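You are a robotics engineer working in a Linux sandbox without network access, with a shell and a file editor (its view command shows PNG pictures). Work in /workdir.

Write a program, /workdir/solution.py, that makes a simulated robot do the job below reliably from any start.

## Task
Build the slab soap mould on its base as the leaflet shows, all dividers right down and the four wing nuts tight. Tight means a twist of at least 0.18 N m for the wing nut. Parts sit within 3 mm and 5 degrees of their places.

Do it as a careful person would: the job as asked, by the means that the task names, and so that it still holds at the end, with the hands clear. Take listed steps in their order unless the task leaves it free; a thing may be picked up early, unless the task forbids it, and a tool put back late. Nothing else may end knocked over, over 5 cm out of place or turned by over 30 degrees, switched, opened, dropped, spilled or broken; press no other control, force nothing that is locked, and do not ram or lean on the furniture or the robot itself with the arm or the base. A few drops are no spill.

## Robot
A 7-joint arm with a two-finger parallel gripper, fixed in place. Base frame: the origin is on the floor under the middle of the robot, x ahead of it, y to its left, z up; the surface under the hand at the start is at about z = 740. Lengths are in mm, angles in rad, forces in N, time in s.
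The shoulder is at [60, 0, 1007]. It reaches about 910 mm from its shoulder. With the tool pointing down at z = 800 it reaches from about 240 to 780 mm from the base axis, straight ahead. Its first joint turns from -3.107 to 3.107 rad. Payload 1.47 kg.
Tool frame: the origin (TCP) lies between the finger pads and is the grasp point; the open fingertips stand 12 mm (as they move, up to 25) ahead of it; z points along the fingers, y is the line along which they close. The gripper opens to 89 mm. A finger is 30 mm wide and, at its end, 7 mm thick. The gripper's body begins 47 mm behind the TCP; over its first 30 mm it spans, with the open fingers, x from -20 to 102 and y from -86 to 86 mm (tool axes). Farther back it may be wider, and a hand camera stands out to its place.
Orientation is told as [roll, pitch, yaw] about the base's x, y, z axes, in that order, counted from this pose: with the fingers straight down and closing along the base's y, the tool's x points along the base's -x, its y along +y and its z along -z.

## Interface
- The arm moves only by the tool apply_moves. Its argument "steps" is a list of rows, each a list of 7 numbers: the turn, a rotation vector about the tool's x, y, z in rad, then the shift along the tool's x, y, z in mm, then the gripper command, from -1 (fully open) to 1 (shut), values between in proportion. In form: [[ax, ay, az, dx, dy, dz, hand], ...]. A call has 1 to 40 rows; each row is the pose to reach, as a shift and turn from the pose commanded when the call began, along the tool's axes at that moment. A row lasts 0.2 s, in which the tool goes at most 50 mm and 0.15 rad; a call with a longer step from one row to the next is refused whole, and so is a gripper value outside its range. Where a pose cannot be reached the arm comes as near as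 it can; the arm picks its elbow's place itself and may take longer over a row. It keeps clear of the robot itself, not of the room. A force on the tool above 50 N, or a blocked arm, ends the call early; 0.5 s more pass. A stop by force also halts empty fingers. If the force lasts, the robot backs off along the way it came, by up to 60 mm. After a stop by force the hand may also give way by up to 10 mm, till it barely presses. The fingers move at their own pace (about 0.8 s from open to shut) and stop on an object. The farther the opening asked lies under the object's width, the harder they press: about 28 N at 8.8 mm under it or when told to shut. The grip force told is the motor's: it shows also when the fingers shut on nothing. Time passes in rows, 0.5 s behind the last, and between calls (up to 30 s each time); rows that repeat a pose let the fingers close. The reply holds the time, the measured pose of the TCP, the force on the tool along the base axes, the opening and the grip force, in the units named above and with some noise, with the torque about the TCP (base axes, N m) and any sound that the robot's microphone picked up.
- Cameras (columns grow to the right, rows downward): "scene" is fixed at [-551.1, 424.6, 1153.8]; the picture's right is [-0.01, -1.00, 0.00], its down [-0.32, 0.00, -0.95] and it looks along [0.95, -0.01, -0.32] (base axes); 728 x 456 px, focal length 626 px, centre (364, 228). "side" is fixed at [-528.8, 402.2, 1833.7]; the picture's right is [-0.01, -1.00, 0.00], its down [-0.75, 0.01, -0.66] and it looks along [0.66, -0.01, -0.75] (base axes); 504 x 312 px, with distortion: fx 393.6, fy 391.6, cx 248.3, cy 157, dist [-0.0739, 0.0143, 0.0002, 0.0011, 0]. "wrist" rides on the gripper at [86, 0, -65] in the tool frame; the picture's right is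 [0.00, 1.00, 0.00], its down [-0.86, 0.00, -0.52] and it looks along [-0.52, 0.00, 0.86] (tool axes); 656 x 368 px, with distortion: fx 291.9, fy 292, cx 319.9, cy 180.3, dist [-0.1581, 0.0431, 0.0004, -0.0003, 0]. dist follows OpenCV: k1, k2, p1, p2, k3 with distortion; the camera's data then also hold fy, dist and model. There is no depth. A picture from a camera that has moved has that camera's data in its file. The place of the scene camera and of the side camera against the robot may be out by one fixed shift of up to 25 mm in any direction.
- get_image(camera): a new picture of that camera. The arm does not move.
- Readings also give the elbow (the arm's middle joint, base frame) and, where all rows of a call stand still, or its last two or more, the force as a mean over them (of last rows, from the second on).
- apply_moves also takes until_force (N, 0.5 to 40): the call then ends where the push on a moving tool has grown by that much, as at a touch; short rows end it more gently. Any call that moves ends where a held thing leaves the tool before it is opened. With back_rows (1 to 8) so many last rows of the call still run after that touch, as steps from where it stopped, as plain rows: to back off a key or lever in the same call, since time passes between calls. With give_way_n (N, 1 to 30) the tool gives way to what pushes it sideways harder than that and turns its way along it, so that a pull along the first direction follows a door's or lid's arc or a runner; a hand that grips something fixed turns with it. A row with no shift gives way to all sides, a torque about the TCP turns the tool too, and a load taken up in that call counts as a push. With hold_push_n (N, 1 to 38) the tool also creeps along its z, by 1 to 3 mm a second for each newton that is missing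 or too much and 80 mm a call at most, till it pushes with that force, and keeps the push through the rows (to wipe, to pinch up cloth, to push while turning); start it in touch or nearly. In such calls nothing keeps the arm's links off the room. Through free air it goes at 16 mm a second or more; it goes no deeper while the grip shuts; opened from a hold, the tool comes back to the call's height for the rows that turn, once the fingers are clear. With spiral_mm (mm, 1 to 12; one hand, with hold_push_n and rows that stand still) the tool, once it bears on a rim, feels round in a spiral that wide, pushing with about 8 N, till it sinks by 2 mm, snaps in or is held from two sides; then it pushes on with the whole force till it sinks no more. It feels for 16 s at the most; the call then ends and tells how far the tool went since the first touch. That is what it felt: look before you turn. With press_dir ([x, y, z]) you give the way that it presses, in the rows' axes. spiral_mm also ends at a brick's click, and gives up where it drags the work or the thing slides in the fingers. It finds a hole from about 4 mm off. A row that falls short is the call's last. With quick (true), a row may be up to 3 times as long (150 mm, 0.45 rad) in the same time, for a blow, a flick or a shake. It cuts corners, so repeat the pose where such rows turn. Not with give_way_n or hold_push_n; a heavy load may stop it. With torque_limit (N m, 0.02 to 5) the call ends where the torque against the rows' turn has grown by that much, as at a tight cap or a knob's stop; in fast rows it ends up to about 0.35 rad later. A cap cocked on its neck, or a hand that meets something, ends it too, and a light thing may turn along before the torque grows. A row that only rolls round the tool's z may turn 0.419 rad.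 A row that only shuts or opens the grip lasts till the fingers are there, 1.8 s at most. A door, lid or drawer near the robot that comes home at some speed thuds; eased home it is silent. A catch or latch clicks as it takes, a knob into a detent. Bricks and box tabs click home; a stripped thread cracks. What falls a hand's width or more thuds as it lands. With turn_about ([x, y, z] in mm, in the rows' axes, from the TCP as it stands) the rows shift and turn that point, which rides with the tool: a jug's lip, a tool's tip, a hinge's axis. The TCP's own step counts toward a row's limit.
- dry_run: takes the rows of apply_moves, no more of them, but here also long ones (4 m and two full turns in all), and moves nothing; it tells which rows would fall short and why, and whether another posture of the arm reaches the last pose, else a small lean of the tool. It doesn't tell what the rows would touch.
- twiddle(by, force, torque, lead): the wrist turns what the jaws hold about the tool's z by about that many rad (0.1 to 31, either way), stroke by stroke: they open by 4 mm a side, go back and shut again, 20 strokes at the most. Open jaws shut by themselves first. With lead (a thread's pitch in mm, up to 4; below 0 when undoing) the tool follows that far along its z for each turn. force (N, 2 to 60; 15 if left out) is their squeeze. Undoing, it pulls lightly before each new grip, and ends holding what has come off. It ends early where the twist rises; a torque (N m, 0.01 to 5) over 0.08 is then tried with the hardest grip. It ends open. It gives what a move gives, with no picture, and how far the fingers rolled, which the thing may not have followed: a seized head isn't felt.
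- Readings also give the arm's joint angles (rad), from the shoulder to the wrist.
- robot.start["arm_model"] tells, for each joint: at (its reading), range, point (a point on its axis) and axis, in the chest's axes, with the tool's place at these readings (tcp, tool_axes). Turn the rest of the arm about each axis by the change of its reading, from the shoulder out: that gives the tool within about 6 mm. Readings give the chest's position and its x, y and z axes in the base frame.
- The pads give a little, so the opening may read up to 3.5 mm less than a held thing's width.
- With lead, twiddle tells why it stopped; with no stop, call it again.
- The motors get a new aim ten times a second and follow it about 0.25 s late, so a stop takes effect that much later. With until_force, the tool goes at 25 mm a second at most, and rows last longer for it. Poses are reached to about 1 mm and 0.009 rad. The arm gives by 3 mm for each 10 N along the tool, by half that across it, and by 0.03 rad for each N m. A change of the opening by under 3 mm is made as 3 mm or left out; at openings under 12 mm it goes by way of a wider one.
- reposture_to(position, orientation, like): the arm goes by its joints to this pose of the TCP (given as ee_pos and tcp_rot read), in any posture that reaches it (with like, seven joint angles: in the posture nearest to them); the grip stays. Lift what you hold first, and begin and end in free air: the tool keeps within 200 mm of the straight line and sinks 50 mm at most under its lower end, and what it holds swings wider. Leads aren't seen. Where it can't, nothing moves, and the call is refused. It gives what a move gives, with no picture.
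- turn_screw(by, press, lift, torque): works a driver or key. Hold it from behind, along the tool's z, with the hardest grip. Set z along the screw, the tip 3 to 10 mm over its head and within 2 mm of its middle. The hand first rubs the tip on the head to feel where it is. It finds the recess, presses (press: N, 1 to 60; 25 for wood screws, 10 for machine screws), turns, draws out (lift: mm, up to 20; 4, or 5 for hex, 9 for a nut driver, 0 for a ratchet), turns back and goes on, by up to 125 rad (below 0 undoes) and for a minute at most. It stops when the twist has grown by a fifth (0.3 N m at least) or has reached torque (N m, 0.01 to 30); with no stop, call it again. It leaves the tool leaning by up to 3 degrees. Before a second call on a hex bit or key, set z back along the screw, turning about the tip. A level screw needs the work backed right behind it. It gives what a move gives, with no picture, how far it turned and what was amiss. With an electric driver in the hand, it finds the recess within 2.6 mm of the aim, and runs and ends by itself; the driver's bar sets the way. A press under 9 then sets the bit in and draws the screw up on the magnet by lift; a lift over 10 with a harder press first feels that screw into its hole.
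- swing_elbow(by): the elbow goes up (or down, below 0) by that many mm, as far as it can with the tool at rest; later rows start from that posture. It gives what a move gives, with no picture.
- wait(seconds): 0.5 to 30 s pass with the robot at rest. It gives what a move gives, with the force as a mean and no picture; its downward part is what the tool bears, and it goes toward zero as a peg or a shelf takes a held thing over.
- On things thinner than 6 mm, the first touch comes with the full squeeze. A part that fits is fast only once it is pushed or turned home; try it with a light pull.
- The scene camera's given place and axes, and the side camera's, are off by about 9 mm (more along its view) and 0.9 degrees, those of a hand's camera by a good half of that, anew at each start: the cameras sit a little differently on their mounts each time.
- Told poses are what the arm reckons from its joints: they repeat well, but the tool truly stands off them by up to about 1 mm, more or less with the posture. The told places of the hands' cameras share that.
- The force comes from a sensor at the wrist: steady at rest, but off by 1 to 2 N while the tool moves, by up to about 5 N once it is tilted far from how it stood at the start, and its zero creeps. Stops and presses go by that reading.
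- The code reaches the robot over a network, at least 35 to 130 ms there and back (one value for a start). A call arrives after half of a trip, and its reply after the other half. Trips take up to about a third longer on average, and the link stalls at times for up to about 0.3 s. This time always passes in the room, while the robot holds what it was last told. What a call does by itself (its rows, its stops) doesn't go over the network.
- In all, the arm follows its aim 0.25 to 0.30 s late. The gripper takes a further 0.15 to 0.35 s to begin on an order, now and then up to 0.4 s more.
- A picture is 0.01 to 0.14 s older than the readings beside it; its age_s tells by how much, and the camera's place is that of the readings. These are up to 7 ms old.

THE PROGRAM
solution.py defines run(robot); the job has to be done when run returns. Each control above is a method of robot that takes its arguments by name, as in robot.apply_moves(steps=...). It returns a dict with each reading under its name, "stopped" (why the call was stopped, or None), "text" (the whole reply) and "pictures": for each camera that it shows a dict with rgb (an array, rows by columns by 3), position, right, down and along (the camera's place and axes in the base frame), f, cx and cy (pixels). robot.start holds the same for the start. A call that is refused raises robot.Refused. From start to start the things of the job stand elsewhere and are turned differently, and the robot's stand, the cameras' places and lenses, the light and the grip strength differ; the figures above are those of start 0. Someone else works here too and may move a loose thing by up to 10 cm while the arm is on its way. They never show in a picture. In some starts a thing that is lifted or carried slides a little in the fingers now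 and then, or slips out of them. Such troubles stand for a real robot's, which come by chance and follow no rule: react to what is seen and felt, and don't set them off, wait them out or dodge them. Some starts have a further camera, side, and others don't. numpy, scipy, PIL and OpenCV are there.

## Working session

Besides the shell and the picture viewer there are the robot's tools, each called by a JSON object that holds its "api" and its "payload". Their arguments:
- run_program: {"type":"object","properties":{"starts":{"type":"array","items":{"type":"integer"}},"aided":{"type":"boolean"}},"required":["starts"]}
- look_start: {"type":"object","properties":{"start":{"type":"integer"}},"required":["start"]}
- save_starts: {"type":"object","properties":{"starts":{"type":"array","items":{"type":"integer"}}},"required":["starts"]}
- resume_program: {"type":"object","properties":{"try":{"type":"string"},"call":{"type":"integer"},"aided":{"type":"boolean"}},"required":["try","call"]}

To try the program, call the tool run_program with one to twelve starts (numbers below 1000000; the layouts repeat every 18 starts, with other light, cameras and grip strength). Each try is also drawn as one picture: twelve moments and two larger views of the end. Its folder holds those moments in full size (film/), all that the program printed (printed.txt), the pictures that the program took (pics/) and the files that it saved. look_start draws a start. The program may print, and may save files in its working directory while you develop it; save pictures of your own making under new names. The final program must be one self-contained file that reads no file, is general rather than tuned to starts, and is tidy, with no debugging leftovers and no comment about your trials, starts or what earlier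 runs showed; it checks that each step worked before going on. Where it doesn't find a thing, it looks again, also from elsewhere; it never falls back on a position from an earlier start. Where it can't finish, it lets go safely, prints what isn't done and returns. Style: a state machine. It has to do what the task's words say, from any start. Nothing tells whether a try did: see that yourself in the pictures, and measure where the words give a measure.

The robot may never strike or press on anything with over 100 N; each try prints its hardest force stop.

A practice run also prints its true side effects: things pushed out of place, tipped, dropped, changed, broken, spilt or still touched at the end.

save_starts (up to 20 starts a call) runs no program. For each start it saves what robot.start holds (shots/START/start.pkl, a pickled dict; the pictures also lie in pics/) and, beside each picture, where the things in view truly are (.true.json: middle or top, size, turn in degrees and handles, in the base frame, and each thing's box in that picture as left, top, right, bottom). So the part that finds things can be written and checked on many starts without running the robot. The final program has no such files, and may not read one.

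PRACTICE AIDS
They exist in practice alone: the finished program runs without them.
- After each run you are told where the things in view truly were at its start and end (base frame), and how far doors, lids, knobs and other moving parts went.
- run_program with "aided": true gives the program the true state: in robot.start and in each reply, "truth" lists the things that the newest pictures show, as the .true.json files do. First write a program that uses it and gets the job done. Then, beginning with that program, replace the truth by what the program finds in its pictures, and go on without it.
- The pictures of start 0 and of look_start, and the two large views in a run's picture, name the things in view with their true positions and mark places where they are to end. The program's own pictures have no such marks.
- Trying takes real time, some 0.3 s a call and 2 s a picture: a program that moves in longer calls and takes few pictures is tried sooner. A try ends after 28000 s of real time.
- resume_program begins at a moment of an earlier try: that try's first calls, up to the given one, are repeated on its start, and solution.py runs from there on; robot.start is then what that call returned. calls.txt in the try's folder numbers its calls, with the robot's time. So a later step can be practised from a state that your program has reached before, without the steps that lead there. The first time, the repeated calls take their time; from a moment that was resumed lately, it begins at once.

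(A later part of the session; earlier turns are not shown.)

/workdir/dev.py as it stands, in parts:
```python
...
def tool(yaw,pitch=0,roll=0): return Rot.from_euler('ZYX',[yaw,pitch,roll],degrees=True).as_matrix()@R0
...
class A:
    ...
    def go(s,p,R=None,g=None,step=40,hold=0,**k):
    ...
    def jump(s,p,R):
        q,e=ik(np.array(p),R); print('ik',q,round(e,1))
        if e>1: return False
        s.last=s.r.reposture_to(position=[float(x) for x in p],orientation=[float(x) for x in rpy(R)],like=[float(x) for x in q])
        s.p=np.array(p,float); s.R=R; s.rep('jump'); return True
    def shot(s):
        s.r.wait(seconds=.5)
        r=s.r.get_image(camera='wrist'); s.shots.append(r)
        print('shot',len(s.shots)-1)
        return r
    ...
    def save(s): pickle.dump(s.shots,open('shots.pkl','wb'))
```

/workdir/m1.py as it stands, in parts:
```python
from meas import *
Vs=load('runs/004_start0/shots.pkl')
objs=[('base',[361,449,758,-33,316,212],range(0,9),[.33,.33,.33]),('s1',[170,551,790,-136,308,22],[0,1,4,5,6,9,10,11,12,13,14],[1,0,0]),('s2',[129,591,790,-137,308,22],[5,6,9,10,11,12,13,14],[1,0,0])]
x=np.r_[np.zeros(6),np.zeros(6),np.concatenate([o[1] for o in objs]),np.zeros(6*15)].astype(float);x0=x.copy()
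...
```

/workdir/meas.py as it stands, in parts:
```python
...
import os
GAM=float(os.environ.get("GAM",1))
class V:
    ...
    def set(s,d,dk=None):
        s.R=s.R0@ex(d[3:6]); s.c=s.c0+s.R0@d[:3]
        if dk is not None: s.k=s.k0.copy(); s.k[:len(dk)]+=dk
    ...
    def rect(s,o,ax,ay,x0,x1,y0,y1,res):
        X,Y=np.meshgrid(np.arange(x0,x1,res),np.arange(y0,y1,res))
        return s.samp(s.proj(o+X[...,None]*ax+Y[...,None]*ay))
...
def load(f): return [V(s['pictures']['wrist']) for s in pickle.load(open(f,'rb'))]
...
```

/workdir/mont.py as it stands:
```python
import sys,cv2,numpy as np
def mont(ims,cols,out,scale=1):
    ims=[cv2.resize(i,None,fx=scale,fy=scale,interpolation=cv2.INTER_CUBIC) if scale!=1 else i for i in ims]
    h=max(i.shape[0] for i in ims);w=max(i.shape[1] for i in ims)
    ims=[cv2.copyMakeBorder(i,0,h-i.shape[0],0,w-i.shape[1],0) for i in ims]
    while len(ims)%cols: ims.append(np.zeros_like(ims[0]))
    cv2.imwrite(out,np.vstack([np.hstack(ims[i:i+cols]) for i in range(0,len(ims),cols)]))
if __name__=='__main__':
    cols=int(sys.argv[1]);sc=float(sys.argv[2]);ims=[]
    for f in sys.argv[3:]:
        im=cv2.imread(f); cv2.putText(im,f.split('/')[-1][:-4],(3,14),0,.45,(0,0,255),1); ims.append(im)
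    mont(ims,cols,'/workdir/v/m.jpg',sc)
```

```bash
cd /workdir; sed -i 's/"GAM",1)/"GAM",2)/' meas.py; python3 m1.py | sed -n 5,8p; cat > m2.py <<'E'
from meas import *
Vs=load('runs/004_start0/shots.pkl'); x=np.load('x1.npy')
for i,v in enumerate(Vs): v.set(x[:6]+(x[30+6*i:36+6*i] if i<15 else 0))
def ax(y): y=np.radians(y); return np.array([np.cos(y),np.sin(y),0]),np.array([-np.sin(y),np.cos(y),0])
def show(im,x0,y0,res,g=10,gain=1.3):
    im=np.clip((np.maximum(im,0)/160)**.5*160*gain,0,255).astype(np.uint8)[:,:,::-1].copy()
    for a in np.arange(np.ceil(x0/g)*g,x0+im.shape[1]*res,g):
        c=int(round((a-x0)/res)); im[:8,c:c+1]=(0,0,255); cv2.putText(im,str(int(a)),(c-8,20),0,.35,(0,255,255),1); im[::6,c:c+1]=(0,0,255)
    for a in np.arange(np.ceil(y0/g)*g,y0+im.shape[0]*res,g):
        c=int(round((a-y0)/res)); cv2.putText(im,str(int(a)),(2,c+4),0,.35,(0,255,255),1); im[c:c+1,::6]=(0,0,255)
    return im
def crossings(im,x0,res,row):
    p=im[row].mean(0)[:,0] if im.ndim==3 else im
    g=np.gradient(cv2.GaussianBlur(p[None],(0,0),.2/res)[0]); a=abs(g); out=[]
    for i in range(1,len(a)-1):
        if a[i]>a[i-1] and a[i]>=a[i+1] and a[i]>.3*a.max(): out.append(round(float(x0+res*i),1))
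    return out
if __name__=='__main__':
    o=x[18:21]; a,b=ax(x[21])
    for i in (9,11,14,13,12):
        im=Vs[i].rect(o,a,b,-160,160,-15,15,.1)
        print(i,'groove',crossings(im,-160,.1,slice(230,245))); print('  holes',crossings(im,-160,.1,slice(145,155)))
        for xx in (136,114,21,64): print('   across',xx,crossings(im.transpose(1,0,2),-15,.1,slice((xx+160)*10-5,(xx+160)*10+5)))
    im=Vs[11].rect(np.array([138,655,790.4]),*ax(-137),-90,90,-10,10,.1); print('end',crossings(im,-90,.1,slice(125,140)),[crossings(im.transpose(1,0,2),-10,.1,slice(k-5,k+5)) for k in (200,640,900,1160,1600)])
    im2=Vs[15].rect(np.array([366,175,755.4]),*ax(46-90),-110,110,-25,25,.1); print('bar',crossings(im2,-110,.1,slice(245,255)),[crossings(im2.transpose(1,0,2),-25,.1,slice(k-5,k+5)) for k in (210,1100,1990)])
    from mont import mont
    mont([show(Vs[14].rect(o,a,b,0,160,-15,15,.1),0,-15,.1),show(im,-90,-10,.1),show(im2[:,:1800],-110,-25,.1)],1,'v/m.jpg')
E
python3 m2.py
```

```text
mode 1 0.0645364799839192 [ 0.603 -3.803 14.368] [-0.56   0.49  -0.079] [0. 0. 0. 0. 0. 0.] [0.157 0.25  0.652 0.    0.001 0.001 0.    0.    0.    0.    0.    0.   ]
[[ 360.602  448.523  761.905  -33.498  313.84   209.846]
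 [ 169.632  550.281  790.455 -135.903  307.895   22.013]
 [ 129.546  590.561  790.481 -136.575  307.881   22.006]]
9 groove [-154.1, -153.6, -120.4, -107.5, -68.6, -63.3, -24.9, -19.6, 19.4, 24.5, 63.2, 68.3, 107.5, 120.5, 154.2]
  holes [-153.7, -138.4, -129.6, 129.3, 138.0, 138.4, 154.1]
   across 136 [-11.1, -4.1, 4.1, 10.9]
   across 114 [-10.8, 6.1]
   across 21 [-11.0, 6.2]
   across 64 [-10.9, 5.8]
11 groove [-154.2, -120.7, -107.3, -68.3, -63.5, -24.3, -19.4, 19.3, 24.7, 63.2, 68.5, 107.5, 120.5, 153.9]
  holes [-154.0, -138.7, -129.6, 129.5, 138.3, 153.9]
   across 136 [-11.1, -4.1, 4.0, 11.3]
   across 114 [-11.1, 6.2]
   across 21 [-11.2, 5.7]
   across 64 [-11.1, 6.0]
14 groove [-47.4, -24.6, -19.3, 19.3, 24.6, 63.3, 68.5, 107.2, 120.6, 153.9]
  holes [-49.4, 129.5, 138.5, 154.0]
   across 136 [-11.0, -4.1, 4.1, 11.0]
   across 114 [-11.0, 6.0]
   across 21 [-11.0, 6.0]
   across 64 [-10.9, 6.0]
13 groove [3.8, 19.3, 24.5, 63.4, 68.5, 107.3, 120.5, 154.0]
  holes [4.3, 129.4, 138.5, 153.9]
   across 136 [-10.9, -4.0, 4.1, 11.0]
   across 114 [-11.1, 6.1]
   across 21 [-11.2, 5.9]
   across 64 [-11.0, 5.9]
12 groove [-107.5, -68.7, -63.5, -24.9, -19.7, 19.2, 24.5, 63.3, 68.3, 107.5, 120.7, 149.5]
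  holes [-113.0, 129.4, 130.0, 138.4, 149.3]
   across 136 [-11.8, -11.2, -4.1, 3.8, 4.4, 10.9, 11.3]
   across 114 [-11.1, 6.2]
   across 21 [-11.1, 6.0]
   across 64 [-11.1, 6.0]
end [-82.2, -29.3, -23.9, 24.3, 30.1, 82.8] [[-5.5, 6.0], [-5.7, 2.0], [-5.8, 5.9], [-5.9, 1.8], [-6.0, 5.5]]
bar [-104.3, -94.5, -84.5, 85.2, 95.0, 104.9] [[-20.6, -5.6, 4.3, 19.0], [-20.6, -10.3, -1.5, 16.2, 19.3], [-20.2, -5.2, 4.6, 19.2]]
```

View /workdir/v/m.jpg

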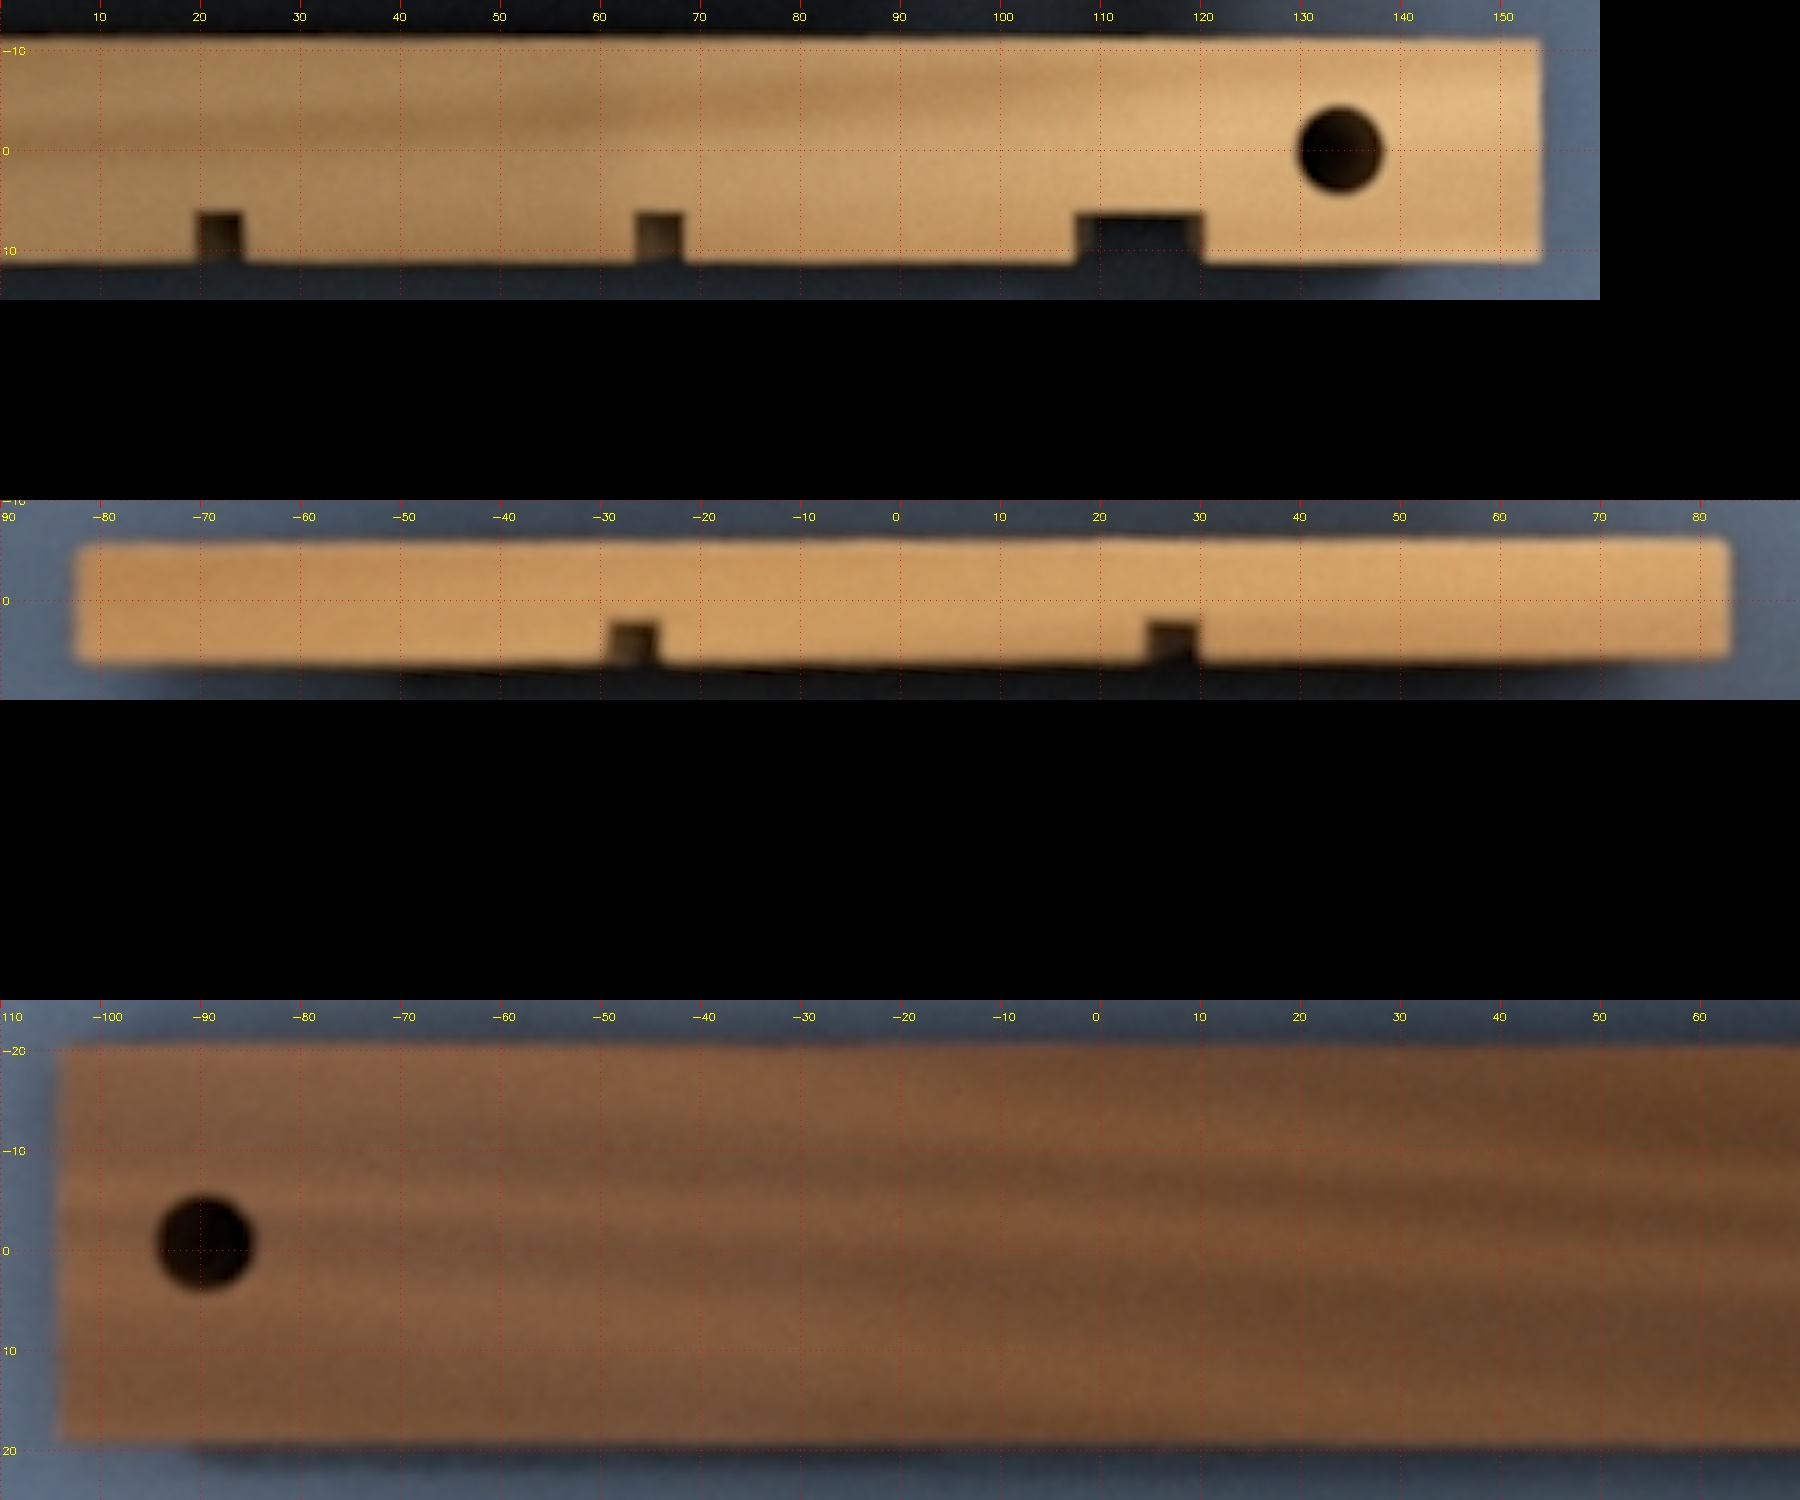

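```bash
cd /workdir
cat > m3.py <<'E'
from m2 import *
from mont import mont
a,b=ax(42.3); Z=np.array([0,0,-1.])
# fit top edges of dividers
out=[]
o=np.array([523,289,812.]); out.append(show(Vs[17].rect(o+2*b,a,Z,-90,90,-5,75,.125),-90,-5,.125))
o=np.array([609,194,812.]); out.append(show(Vs[20].rect(o+2*b,a,Z,-120,60,-5,75,.125),-120,-5,.125))
o=np.array([631,170,812.]); out.append(show(Vs[18].rect(o+2*b,a,Z,-90,90,-5,45,.125),-90,-5,.125))
mont(out,1,'v/m1.jpg')
out=[]
B=x[12:15]; a,b=ax(x[15])
for i,sx,sy in [(10,-1,1),(13,-1,-1),(19,1,-1),(12,-1,-1),(9,-1,1),(5,-1,1)]:
    o=B+134*sx*a+90*sy*b; d=o-Vs[i].c; r=np.cross(d,[0,0,1]); r/=np.linalg.norm(r)
    out.append(show(Vs[i].rect(o,r,Z,-10,10,-92,5,.125),-10,-92,.125))
a,b=ax(5); out.append(show(Vs[23].rect(np.array([378,73,748.]),a,b,-25,25,-18,18,.08),-25,-18,.08,5))
a,b=ax(37); out.append(show(Vs[27].rect(np.array([500,82,748.]),a,b,-25,25,-18,18,.08),-25,-18,.08,5))
cv2.imwrite('v/m.jpg',np.hstack(out[:6]+[cv2.resize(np.vstack(out[6:]),(540,776))]))
E
python3 m3.py
```

```text
(no output)
```

View /workdir/v/m1.jpg

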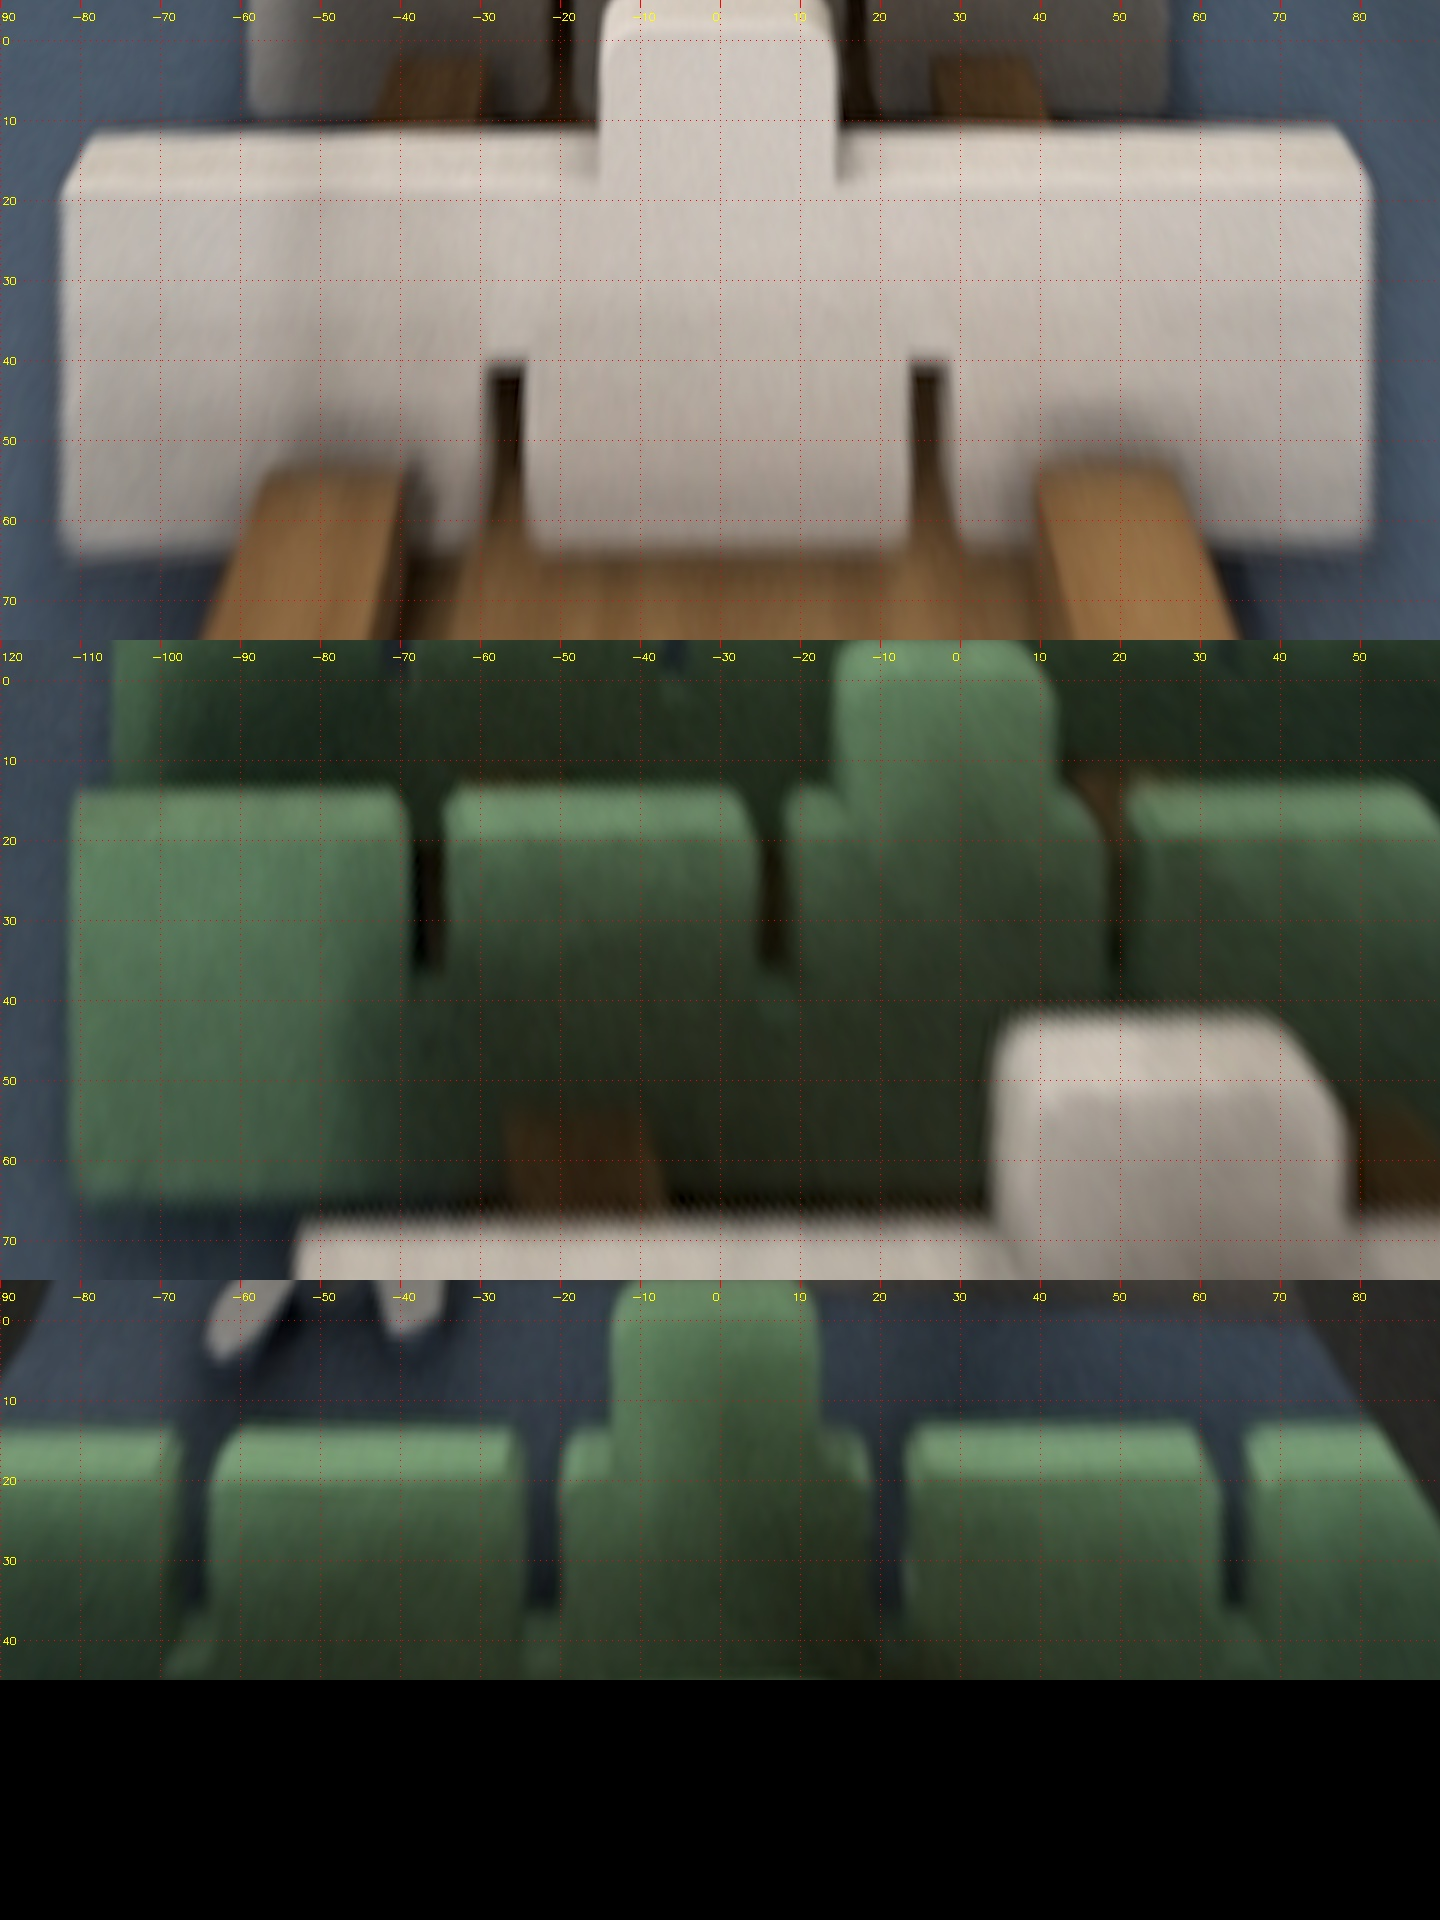

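View /workdir/v/m.jpg

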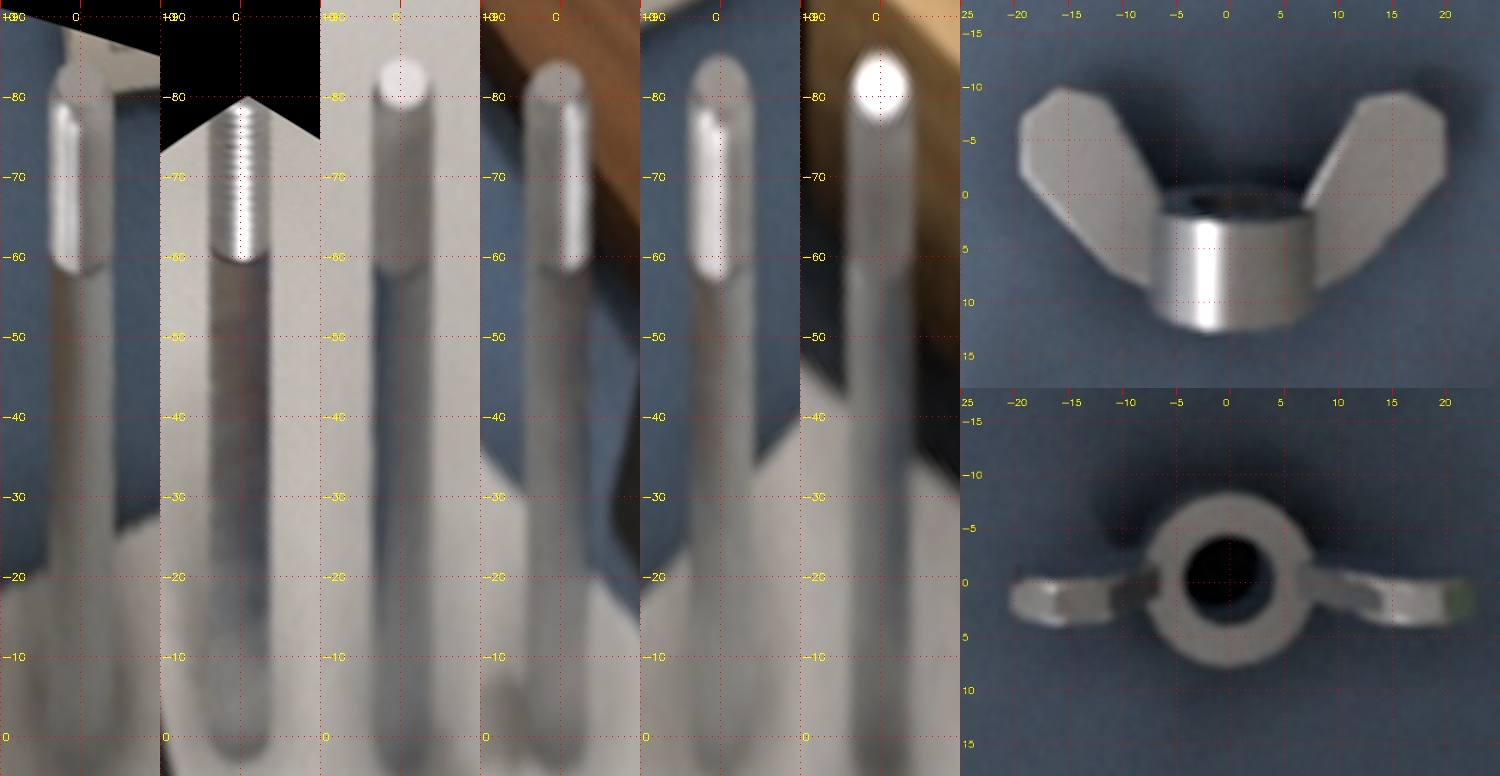

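```bash
cd /workdir
cat > solution.py <<'E'
import sys; sys.path.insert(0,'/workdir')
from dev import *
def run(robot):
    a=A(robot)
    a.go([400,200,1100])
    for p,y in [([300,330,1150],135),([380,200,1150],-45),([150,450,1150],135)]:
        a.jump(p,tool(y,0)); a.shot()
    a.jump([-220,420,1020],tool(180))
    S=[]
    for y in (180,270):
      a.go([-220,420,1020],tool(y))
      for g in (-1,-.5,0,.25,.5,.75,1):
        a.go(a.p,g=g,hold=6); S.append((a.last,robot.get_image(camera='scene'),robot.get_image(camera='wrist')))
    pickle.dump(S,open('grip.pkl','wb'))
    a.save()
E
```

```text
(no output)
```

{"api": "run_program", "payload": {"starts": [0], "aided": true}}

```text
start 0: the program crashed; ended at 20 s after 11 calls; force stops 0; side effects: none; picture: runs/005_start0/film.png
truly, at the start (base frame, mm): mould base middle [361.0, 449.0, 791.0], turned -33.0 degrees; side board middle [170.0, 551.0, 765.0], turned -136.0 degrees; end board middle [138.0, 655.0, 765.0], turned -137.0 degrees; clamp bar middle [183.0, 356.0, 747.0], turned -139.0 degrees; side board middle [129.0, 591.0, 765.0], turned -137.0 degrees; end board middle [110.0, 711.0, 765.0], turned -123.0 degrees; clamp bar middle [366.0, 175.0, 747.0], turned 46.0 degrees; long divider middle [609.0, 194.0, 779.0], turned 42.0 degrees; long divider middle [631.0, 170.0, 779.0], turned 42.0 degrees; cross divider middle [523.0, 289.0, 779.0], turned 42.0 degrees; cross divider middle [545.0, 265.0, 779.0], turned 42.0 degrees; cross divider middle [566.0, 241.0, 779.0], turned 42.0 degrees; cross divider middle [588.0, 217.0, 779.0], turned 42.0 degrees; wing nut middle [378.0, 73.0, 748.0], turned 5.0 degrees; wing nut middle [472.0, 20.0, 748.0], turned -73.0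 degrees; wing nut middle [500.0, 82.0, 750.0], turned 37.0 degrees
truly, at the end (base frame, mm): mould base middle [361.0, 449.0, 791.0], turned -33.0 degrees; side board middle [170.0, 551.0, 765.0], turned -136.0 degrees; end board middle [138.0, 655.0, 765.0], turned -137.0 degrees; clamp bar middle [183.0, 356.0, 747.0], turned -139.0 degrees; side board middle [129.0, 591.0, 765.0], turned -137.0 degrees; end board middle [110.0, 711.0, 765.0], turned -123.0 degrees; clamp bar middle [366.0, 175.0, 747.0], turned 46.0 degrees; long divider middle [609.0, 194.0, 779.0], turned 42.0 degrees; long divider middle [631.0, 170.0, 779.0], turned 42.0 degrees; cross divider middle [523.0, 289.0, 779.0], turned 42.0 degrees; cross divider middle [545.0, 265.0, 779.0], turned 42.0 degrees; cross divider middle [566.0, 241.0, 779.0], turned 42.0 degrees; cross divider middle [588.0, 217.0, 779.0], turned 42.0 degrees; wing nut middle [378.0, 73.0, 748.0], turned 5.0 degrees; wing nut middle [472.0, 20.0, 748.0], turned -73.0 degrees; wing nut middle [500.0, 82.0, 750.0], turned 37.0 degrees
go [ 400.  200. 1100.] None [-0.2  0.3  0.6] [-0.002 -0.002 -0.002] t 1.4 q [1.778, -0.562, -0.913, 1.923, -0.436, 1.585, -2.199] F [0.1, 0.0, -0.2] [0.0, 0.03, 0.0] w 88.8 0.1
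ik [ 0.942 -0.2   -0.     1.728 -0.     1.614  1.727] 0.0
jump [ 300.  330. 1150.] None [-0.4 -0.1  0. ] [-0.     0.003  0.002] t 6.7 q [0.922, -0.199, 0.016, 1.726, 0.005, 1.616, 1.721] F [0.2, 0.0, -0.1] [0.01, 0.02, 0.0] w 88.8 0.1
shot 0
ik [ 0.559 -0.301  0.     1.823  0.     1.621 -1.798] 0.0
jump [ 380.  200. 1150.] None [0.1 0.7 0. ] [ 0.     0.003 -0.002] t 12.7 q [0.592, -0.298, -0.026, 1.82, -0.007, 1.621, -1.789] F [-0.3, 0.0, 0.1] [0.01, -0.04, -0.01] w 88.8 0.0
shot 1
ik [ 1.373 -0.026 -0.     1.543 -0.     1.624  2.159] 0.0
jump [ 150.  450. 1150.] None [-0.8  0.4  0. ] [-0.002 -0.002 -0.   ] t 19.1 q [1.117, -0.024, 0.255, 1.539, 0.002, 1.627, 2.157] F [-0.2, -0.4, 0.1] [0.06, -0.02, 0.0] w 88.8 0.0
shot 2
ik [ 2.159  0.09  -0.     1.781  0.     1.271  2.159] 0.0
Traceback (most recent call last):
  File "solution.py", line 8, in run
    a.jump([-220,420,1020],tool(180))
    ~~~~~~^^^^^^^^^^^^^^^^^^^^^^^^^^^
  File "/workdir/dev.py", line 54, in jump
    s.last=s.r.reposture_to(position=[float(x) for x in p],orientation=[float(x) for x in rpy(R)],like=[float(x) for x in q])
           ~~~~~~~~~~~~~~~~^^^^^^^^^^^^^^^^^^^^^^^^^^^^^^^^^^^^^^^^^^^^^^^^^^^^^^^^^^^^^^^^^^^^^^^^^^^^^^^^^^^^^^^^^^^^^^^^^^
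Refused: it found no way there; nothing moved
```

```bash
cd /workdir; sed -i 's/\[-220,420,1020\]/[-100,470,1000]/g' solution.py
```

```text
(no output)
```

{"api": "run_program", "payload": {"starts": [0], "aided": true}}

```text
start 0: the program ran to its end; ended at 64 s after 55 calls; force stops 0; side effects: none; picture: runs/006_start0/film.png
truly, at the start (base frame, mm): mould base middle [361.0, 449.0, 791.0], turned -33.0 degrees; side board middle [170.0, 551.0, 765.0], turned -136.0 degrees; end board middle [138.0, 655.0, 765.0], turned -137.0 degrees; clamp bar middle [183.0, 356.0, 747.0], turned -139.0 degrees; side board middle [129.0, 591.0, 765.0], turned -137.0 degrees; end board middle [110.0, 711.0, 765.0], turned -123.0 degrees; clamp bar middle [366.0, 175.0, 747.0], turned 46.0 degrees; long divider middle [609.0, 194.0, 779.0], turned 42.0 degrees; long divider middle [631.0, 170.0, 779.0], turned 42.0 degrees; cross divider middle [523.0, 289.0, 779.0], turned 42.0 degrees; cross divider middle [545.0, 265.0, 779.0], turned 42.0 degrees; cross divider middle [566.0, 241.0, 779.0], turned 42.0 degrees; cross divider middle [588.0, 217.0, 779.0], turned 42.0 degrees; wing nut middle [378.0, 73.0, 748.0], turned 5.0 degrees; wing nut middle [472.0, 20.0, 748.0], turned -73.0 degrees; wing nut middle [500.0, 82.0, 750.0], turned 37.0 degrees
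truly, at the end (base frame, mm): mould base middle [361.0, 449.0, 791.0], turned -33.0 degrees; side board middle [170.0, 551.0, 765.0], turned -136.0 degrees; end board middle [138.0, 655.0, 765.0], turned -137.0 degrees; clamp bar middle [183.0, 356.0, 747.0], turned -139.0 degrees; side board middle [129.0, 591.0, 765.0], turned -137.0 degrees; end board middle [110.0, 711.0, 765.0], turned -123.0 degrees; clamp bar middle [366.0, 175.0, 747.0], turned 46.0 degrees; long divider middle [609.0, 194.0, 779.0], turned 42.0 degrees; long divider middle [631.0, 170.0, 779.0], turned 42.0 degrees; cross divider middle [523.0, 289.0, 779.0], turned 42.0 degrees; cross divider middle [545.0, 265.0, 779.0], turned 42.0 degrees; cross divider middle [566.0, 241.0, 779.0], turned 42.0 degrees; cross divider middle [588.0, 217.0, 779.0], turned 42.0 degrees; wing nut middle [378.0, 73.0, 748.0], turned 5.0 degrees; wing nut middle [472.0, 20.0, 748.0], turned -73.0 degrees; wing nut middle [500.0, 82.0, 750.0], turned 37.0 degrees
4] F [-0.2, -0.2, 0.2] [0.03, -0.03, 0.0] w 88.8 0.1
go [-100.  470. 1000.] None [-0.4 -0.1  0.1] [ 0.004  0.001 -0.   ] t 27.7 q [1.812, 0.068, 0.091, 1.868, -0.007, 1.204, 1.904] F [-0.4, -0.4, 0.0] [0.07, -0.05, -0.01] w 66.8 0.0
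go [-100.  470. 1000.] None [-0.4 -0.1  0.1] [ 0.004  0.001 -0.   ] t 30.3 q [1.812, 0.068, 0.091, 1.868, -0.007, 1.204, 1.904] F [-0.2, -0.1, 0.1] [0.03, -0.03, -0.01] w 44.9 0.0
go [-100.  470. 1000.] None [-0.4 -0.1  0.1] [ 0.004  0.001 -0.   ] t 32.9 q [1.812, 0.068, 0.091, 1.868, -0.007, 1.204, 1.904] F [0.0, -0.4, 0.1] [0.07, -0.01, -0.01] w 32.9 0.1
go [-100.  470. 1000.] None [-0.3 -0.1  0.1] [ 0.004  0.001 -0.   ] t 35.5 q [1.812, 0.068, 0.091, 1.868, -0.007, 1.204, 1.904] F [-0.2, -0.3, 0.2] [0.05, -0.05, -0.01] w 22.1 0.1
go [-100.  470. 1000.] None [-0.3 -0.1  0.1] [ 0.004  0.001 -0.   ] t 38.1 q [1.812, 0.068, 0.091, 1.868, -0.007, 1.204, 1.904] F [0.0, -0.3, 0.2] [0.06, 0.0, 0.0] w 10.8 0.1
go [-100.  470. 1000.] None [-0.3 -0.1  0.1] [ 0.004  0.001 -0.   ] t 40.7 q [1.812, 0.068, 0.091, 1.868, -0.007, 1.204, 1.904] F [-0.3, -0.5, 0.3] [0.08, -0.04, 0.0] w 0.0 22.8
go [-100.  470. 1000.] None [0.6 0.2 0.1] [-0.002  0.004 -0.   ] t 44.1 q [1.714, 0.072, 0.188, 1.862, -0.01, 1.21, 0.335] F [0.1, -0.1, 0.1] [0.02, 0.01, 0.0] w 0.0 22.7
go [-100.  470. 1000.] None [0.2 0.2 0.1] [-0.002  0.004 -0.002] t 47.1 q [1.714, 0.072, 0.188, 1.862, -0.01, 1.21, 0.337] F [-0.1, -0.2, 0.4] [0.04, -0.02, -0.01] w 88.3 0.1
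go [-100.  470. 1000.] None [0.2 0.2 0.1] [-0.002  0.004 -0.002] t 49.9 q [1.714, 0.072, 0.188, 1.862, -0.01, 1.21, 0.337] F [0.1, -0.1, 0.1] [0.03, 0.01, -0.01] w 66.5 0.1
go [-100.  470. 1000.] None [0.2 0.2 0.1] [-0.002  0.004 -0.002] t 52.9 q [1.714, 0.072, 0.188, 1.862, -0.01, 1.21, 0.337] F [0.1, -0.1, 0.2] [0.02, 0.01, -0.01] w 44.4 0.1
go [-100.  470. 1000.] None [0.2 0.2 0.1] [-0.002  0.004 -0.002] t 55.5 q [1.714, 0.072, 0.188, 1.862, -0.01, 1.21, 0.337] F [0.0, 0.0, 0.4] [0.01, 0.0, -0.01] w 33.6 0.0
go [-100.  470. 1000.] None [0.2 0.2 0.1] [-0.002  0.004 -0.002] t 58.1 q [1.714, 0.072, 0.188, 1.862, -0.01, 1.21, 0.337] F [0.0, -0.1, 0.1] [0.03, 0.01, 0.0] w 22.3 0.0
go [-100.  470. 1000.] None [0.2 0.2 0.1] [-0.002  0.004 -0.002] t 60.9 q [1.714, 0.072, 0.188, 1.862, -0.01, 1.21, 0.337] F [0.3, 0.1, 0.4] [0.0, 0.04, 0.0] w 11.5 0.1
go [-100.  470. 1000.] None [0.2 0.2 0.1] [-0.002  0.004 -0.002] t 63.7 q [1.714, 0.072, 0.188, 1.862, -0.01, 1.21, 0.337] F [0.1, 0.0, 0.2] [0.02, 0.02, -0.01] w 0.0 22.5
```

```bash
cd /workdir; cat > m4.py <<'E'
from m2 import *
from mont import mont
S=pickle.load(open('runs/006_start0/grip.pkl','rb'))
out=[]
for i in (0,4,6,13):
    l,sc,w=S[i]; v=V(sc['pictures']['scene']); p=np.array(l['ee_pos'])
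    out.append(show(v.rect(p,np.array([0,-1.,0]),np.array([0,0,-1.]),-130,130,-190,45,.5),-130,-190,.5,20,1.6))
mont(out,4,'v/m1.jpg')
mont([S[i][2]['pictures']['wrist']['rgb'][:,:,::-1] for i in (2,4,6)]+[s['pictures']['wrist']['rgb'][:,:,::-1] for s in pickle.load(open('runs/006_start0/shots.pkl','rb'))],3,'v/m.jpg')
E
python3 m4.py
```

```text
(no output)
```

View /workdir/v/m1.jpg

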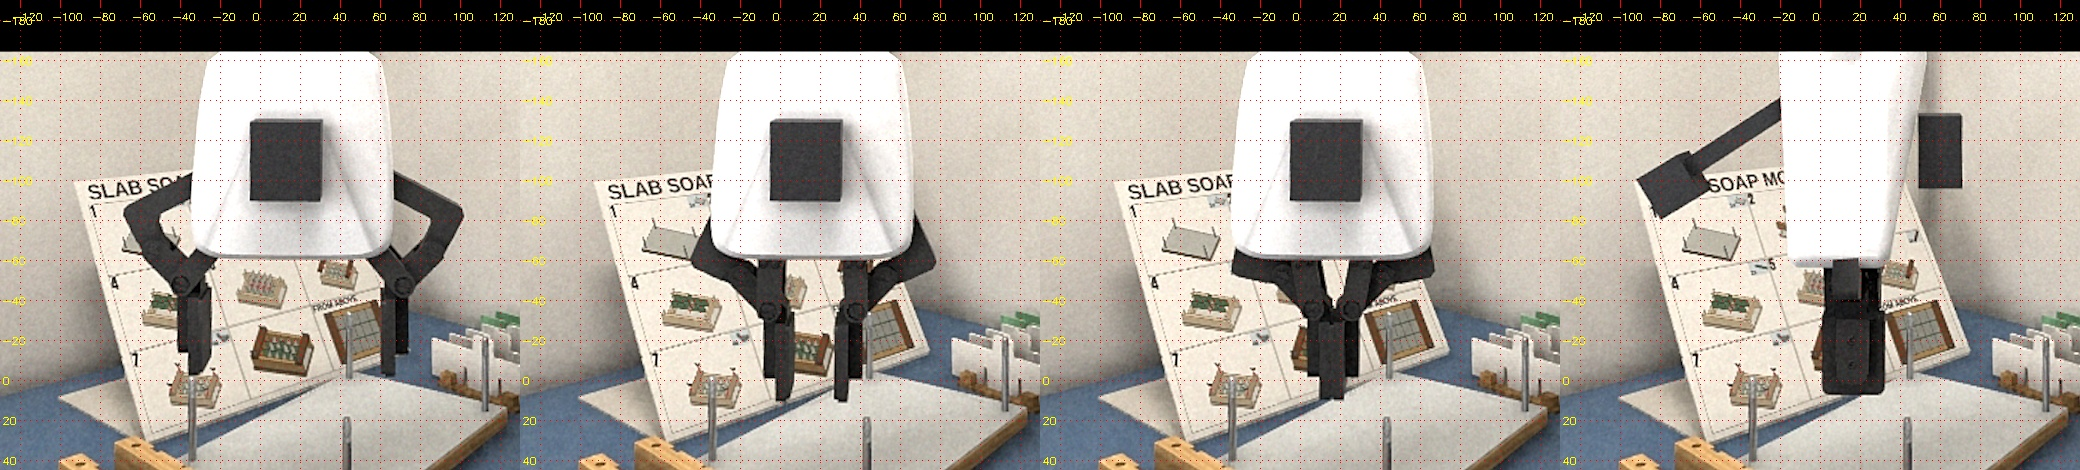

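View /workdir/v/m.jpg

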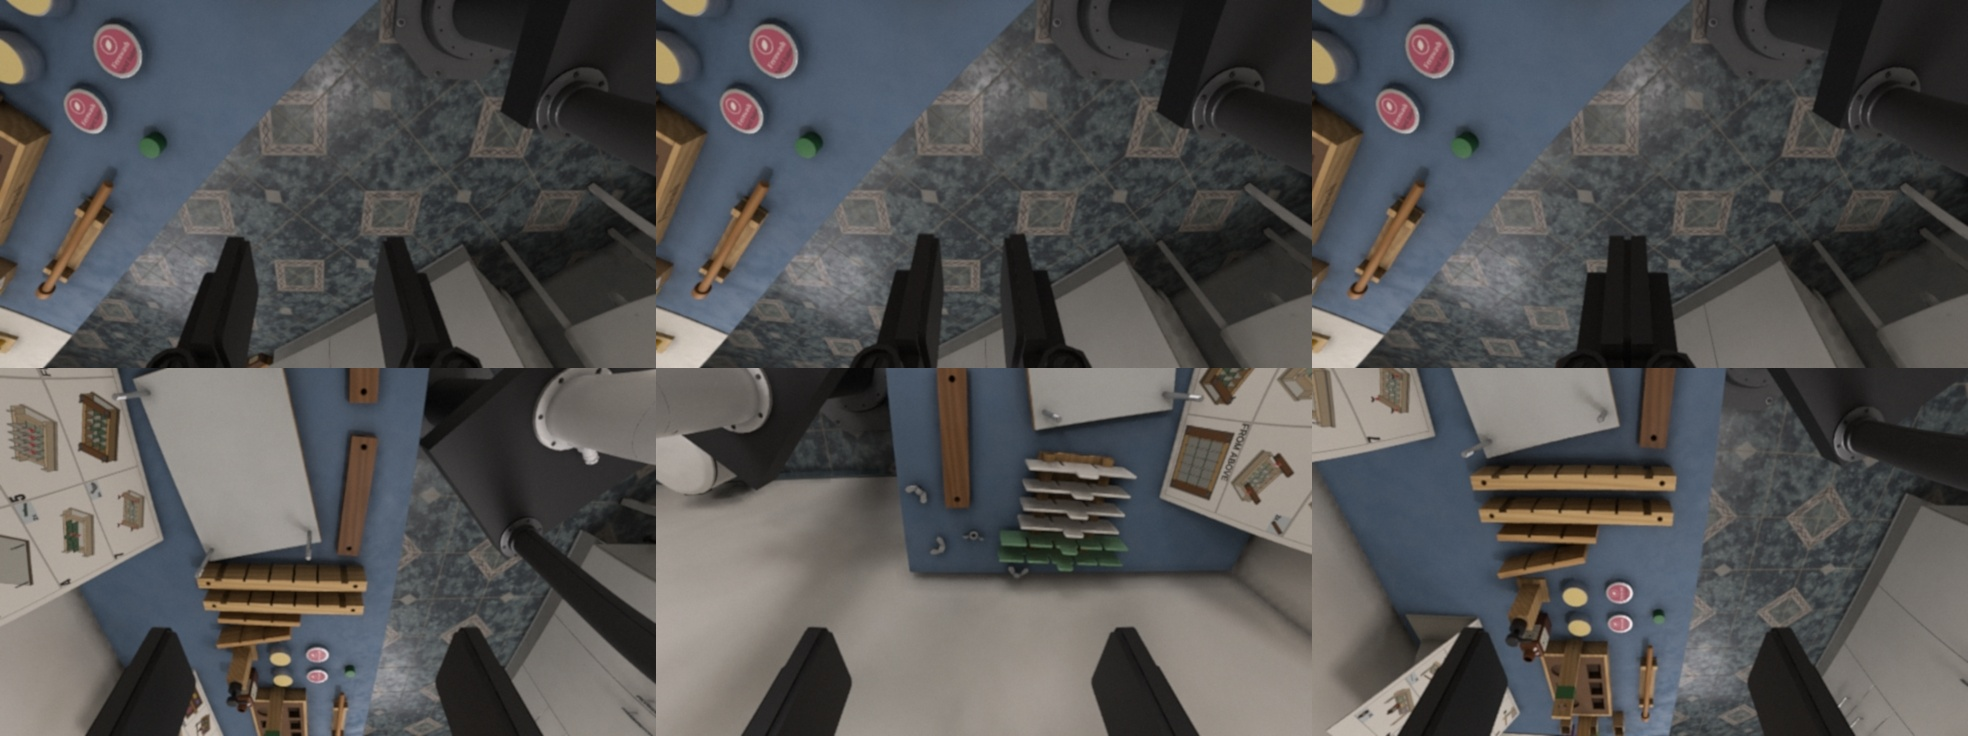

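```bash
cd /workdir
cat > m5.py <<'E'
from m2 import *
from mont import mont
H=load('runs/006_start0/shots.pkl')
for v in H: v.set(x[:6])
U=np.array([1,-1,0])/2**.5; W=np.array([1,1,0])/2**.5
def uv(P): return np.c_[P@U,P@W,P[:,2]]
v=H[1]
print('table',uv(v.onz([[254,203],[575,204],[232,10],[240,100]],740)))
print('wall foot',uv(v.onz([[80,109],[160,109],[230,108]],0)),uv(v.onz([[80,111],[160,111],[230,110]],80)))
print('leaf bottom',uv(v.onz([[505,130],[535,10]],740)),uv(H[0].onz([[162,170],[120,10]],740)))
def tri(obs):
    A=np.zeros((3,3));b=np.zeros(3)
    for v,p in obs:
        d=v.ray([p])[0];d/=np.linalg.norm(d);M=np.eye(3)-np.outer(d,d);A+=M;b+=M@v.c
    return np.linalg.solve(A,b)
d=pickle.load(open('shots/0/start.pkl','rb'));sc=V(d['pictures']['scene']);sd=V(d['pictures']['side'])
ims=[cv2.resize(v.p['rgb'][:,:,::-1],None,fx=1.5,fy=1.5) for v in (H[1],H[0],sd,sc)]
mont(ims,2,'v/m.jpg')
E
python3 m5.py
```

```text
table [[381.404 286.577 740.   ]
 [389.443 985.953 740.   ]
 [ 42.076 287.703 740.   ]
 [176.645 285.432 740.   ]]
wall foot [[ 399.638 -686.774    0.   ]
 [ 416.768 -283.317    0.   ]
 [ 421.674   36.335    0.   ]] [[ 384.882 -617.391   80.   ]
 [ 400.551 -239.249   80.   ]
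 [ 404.906   60.162   80.   ]]
leaf bottom [[222.016 747.416 740.   ]
 [ 25.841 739.123 740.   ]] [[-200.936  737.642  740.   ]
 [  73.765  739.153  740.   ]]
```

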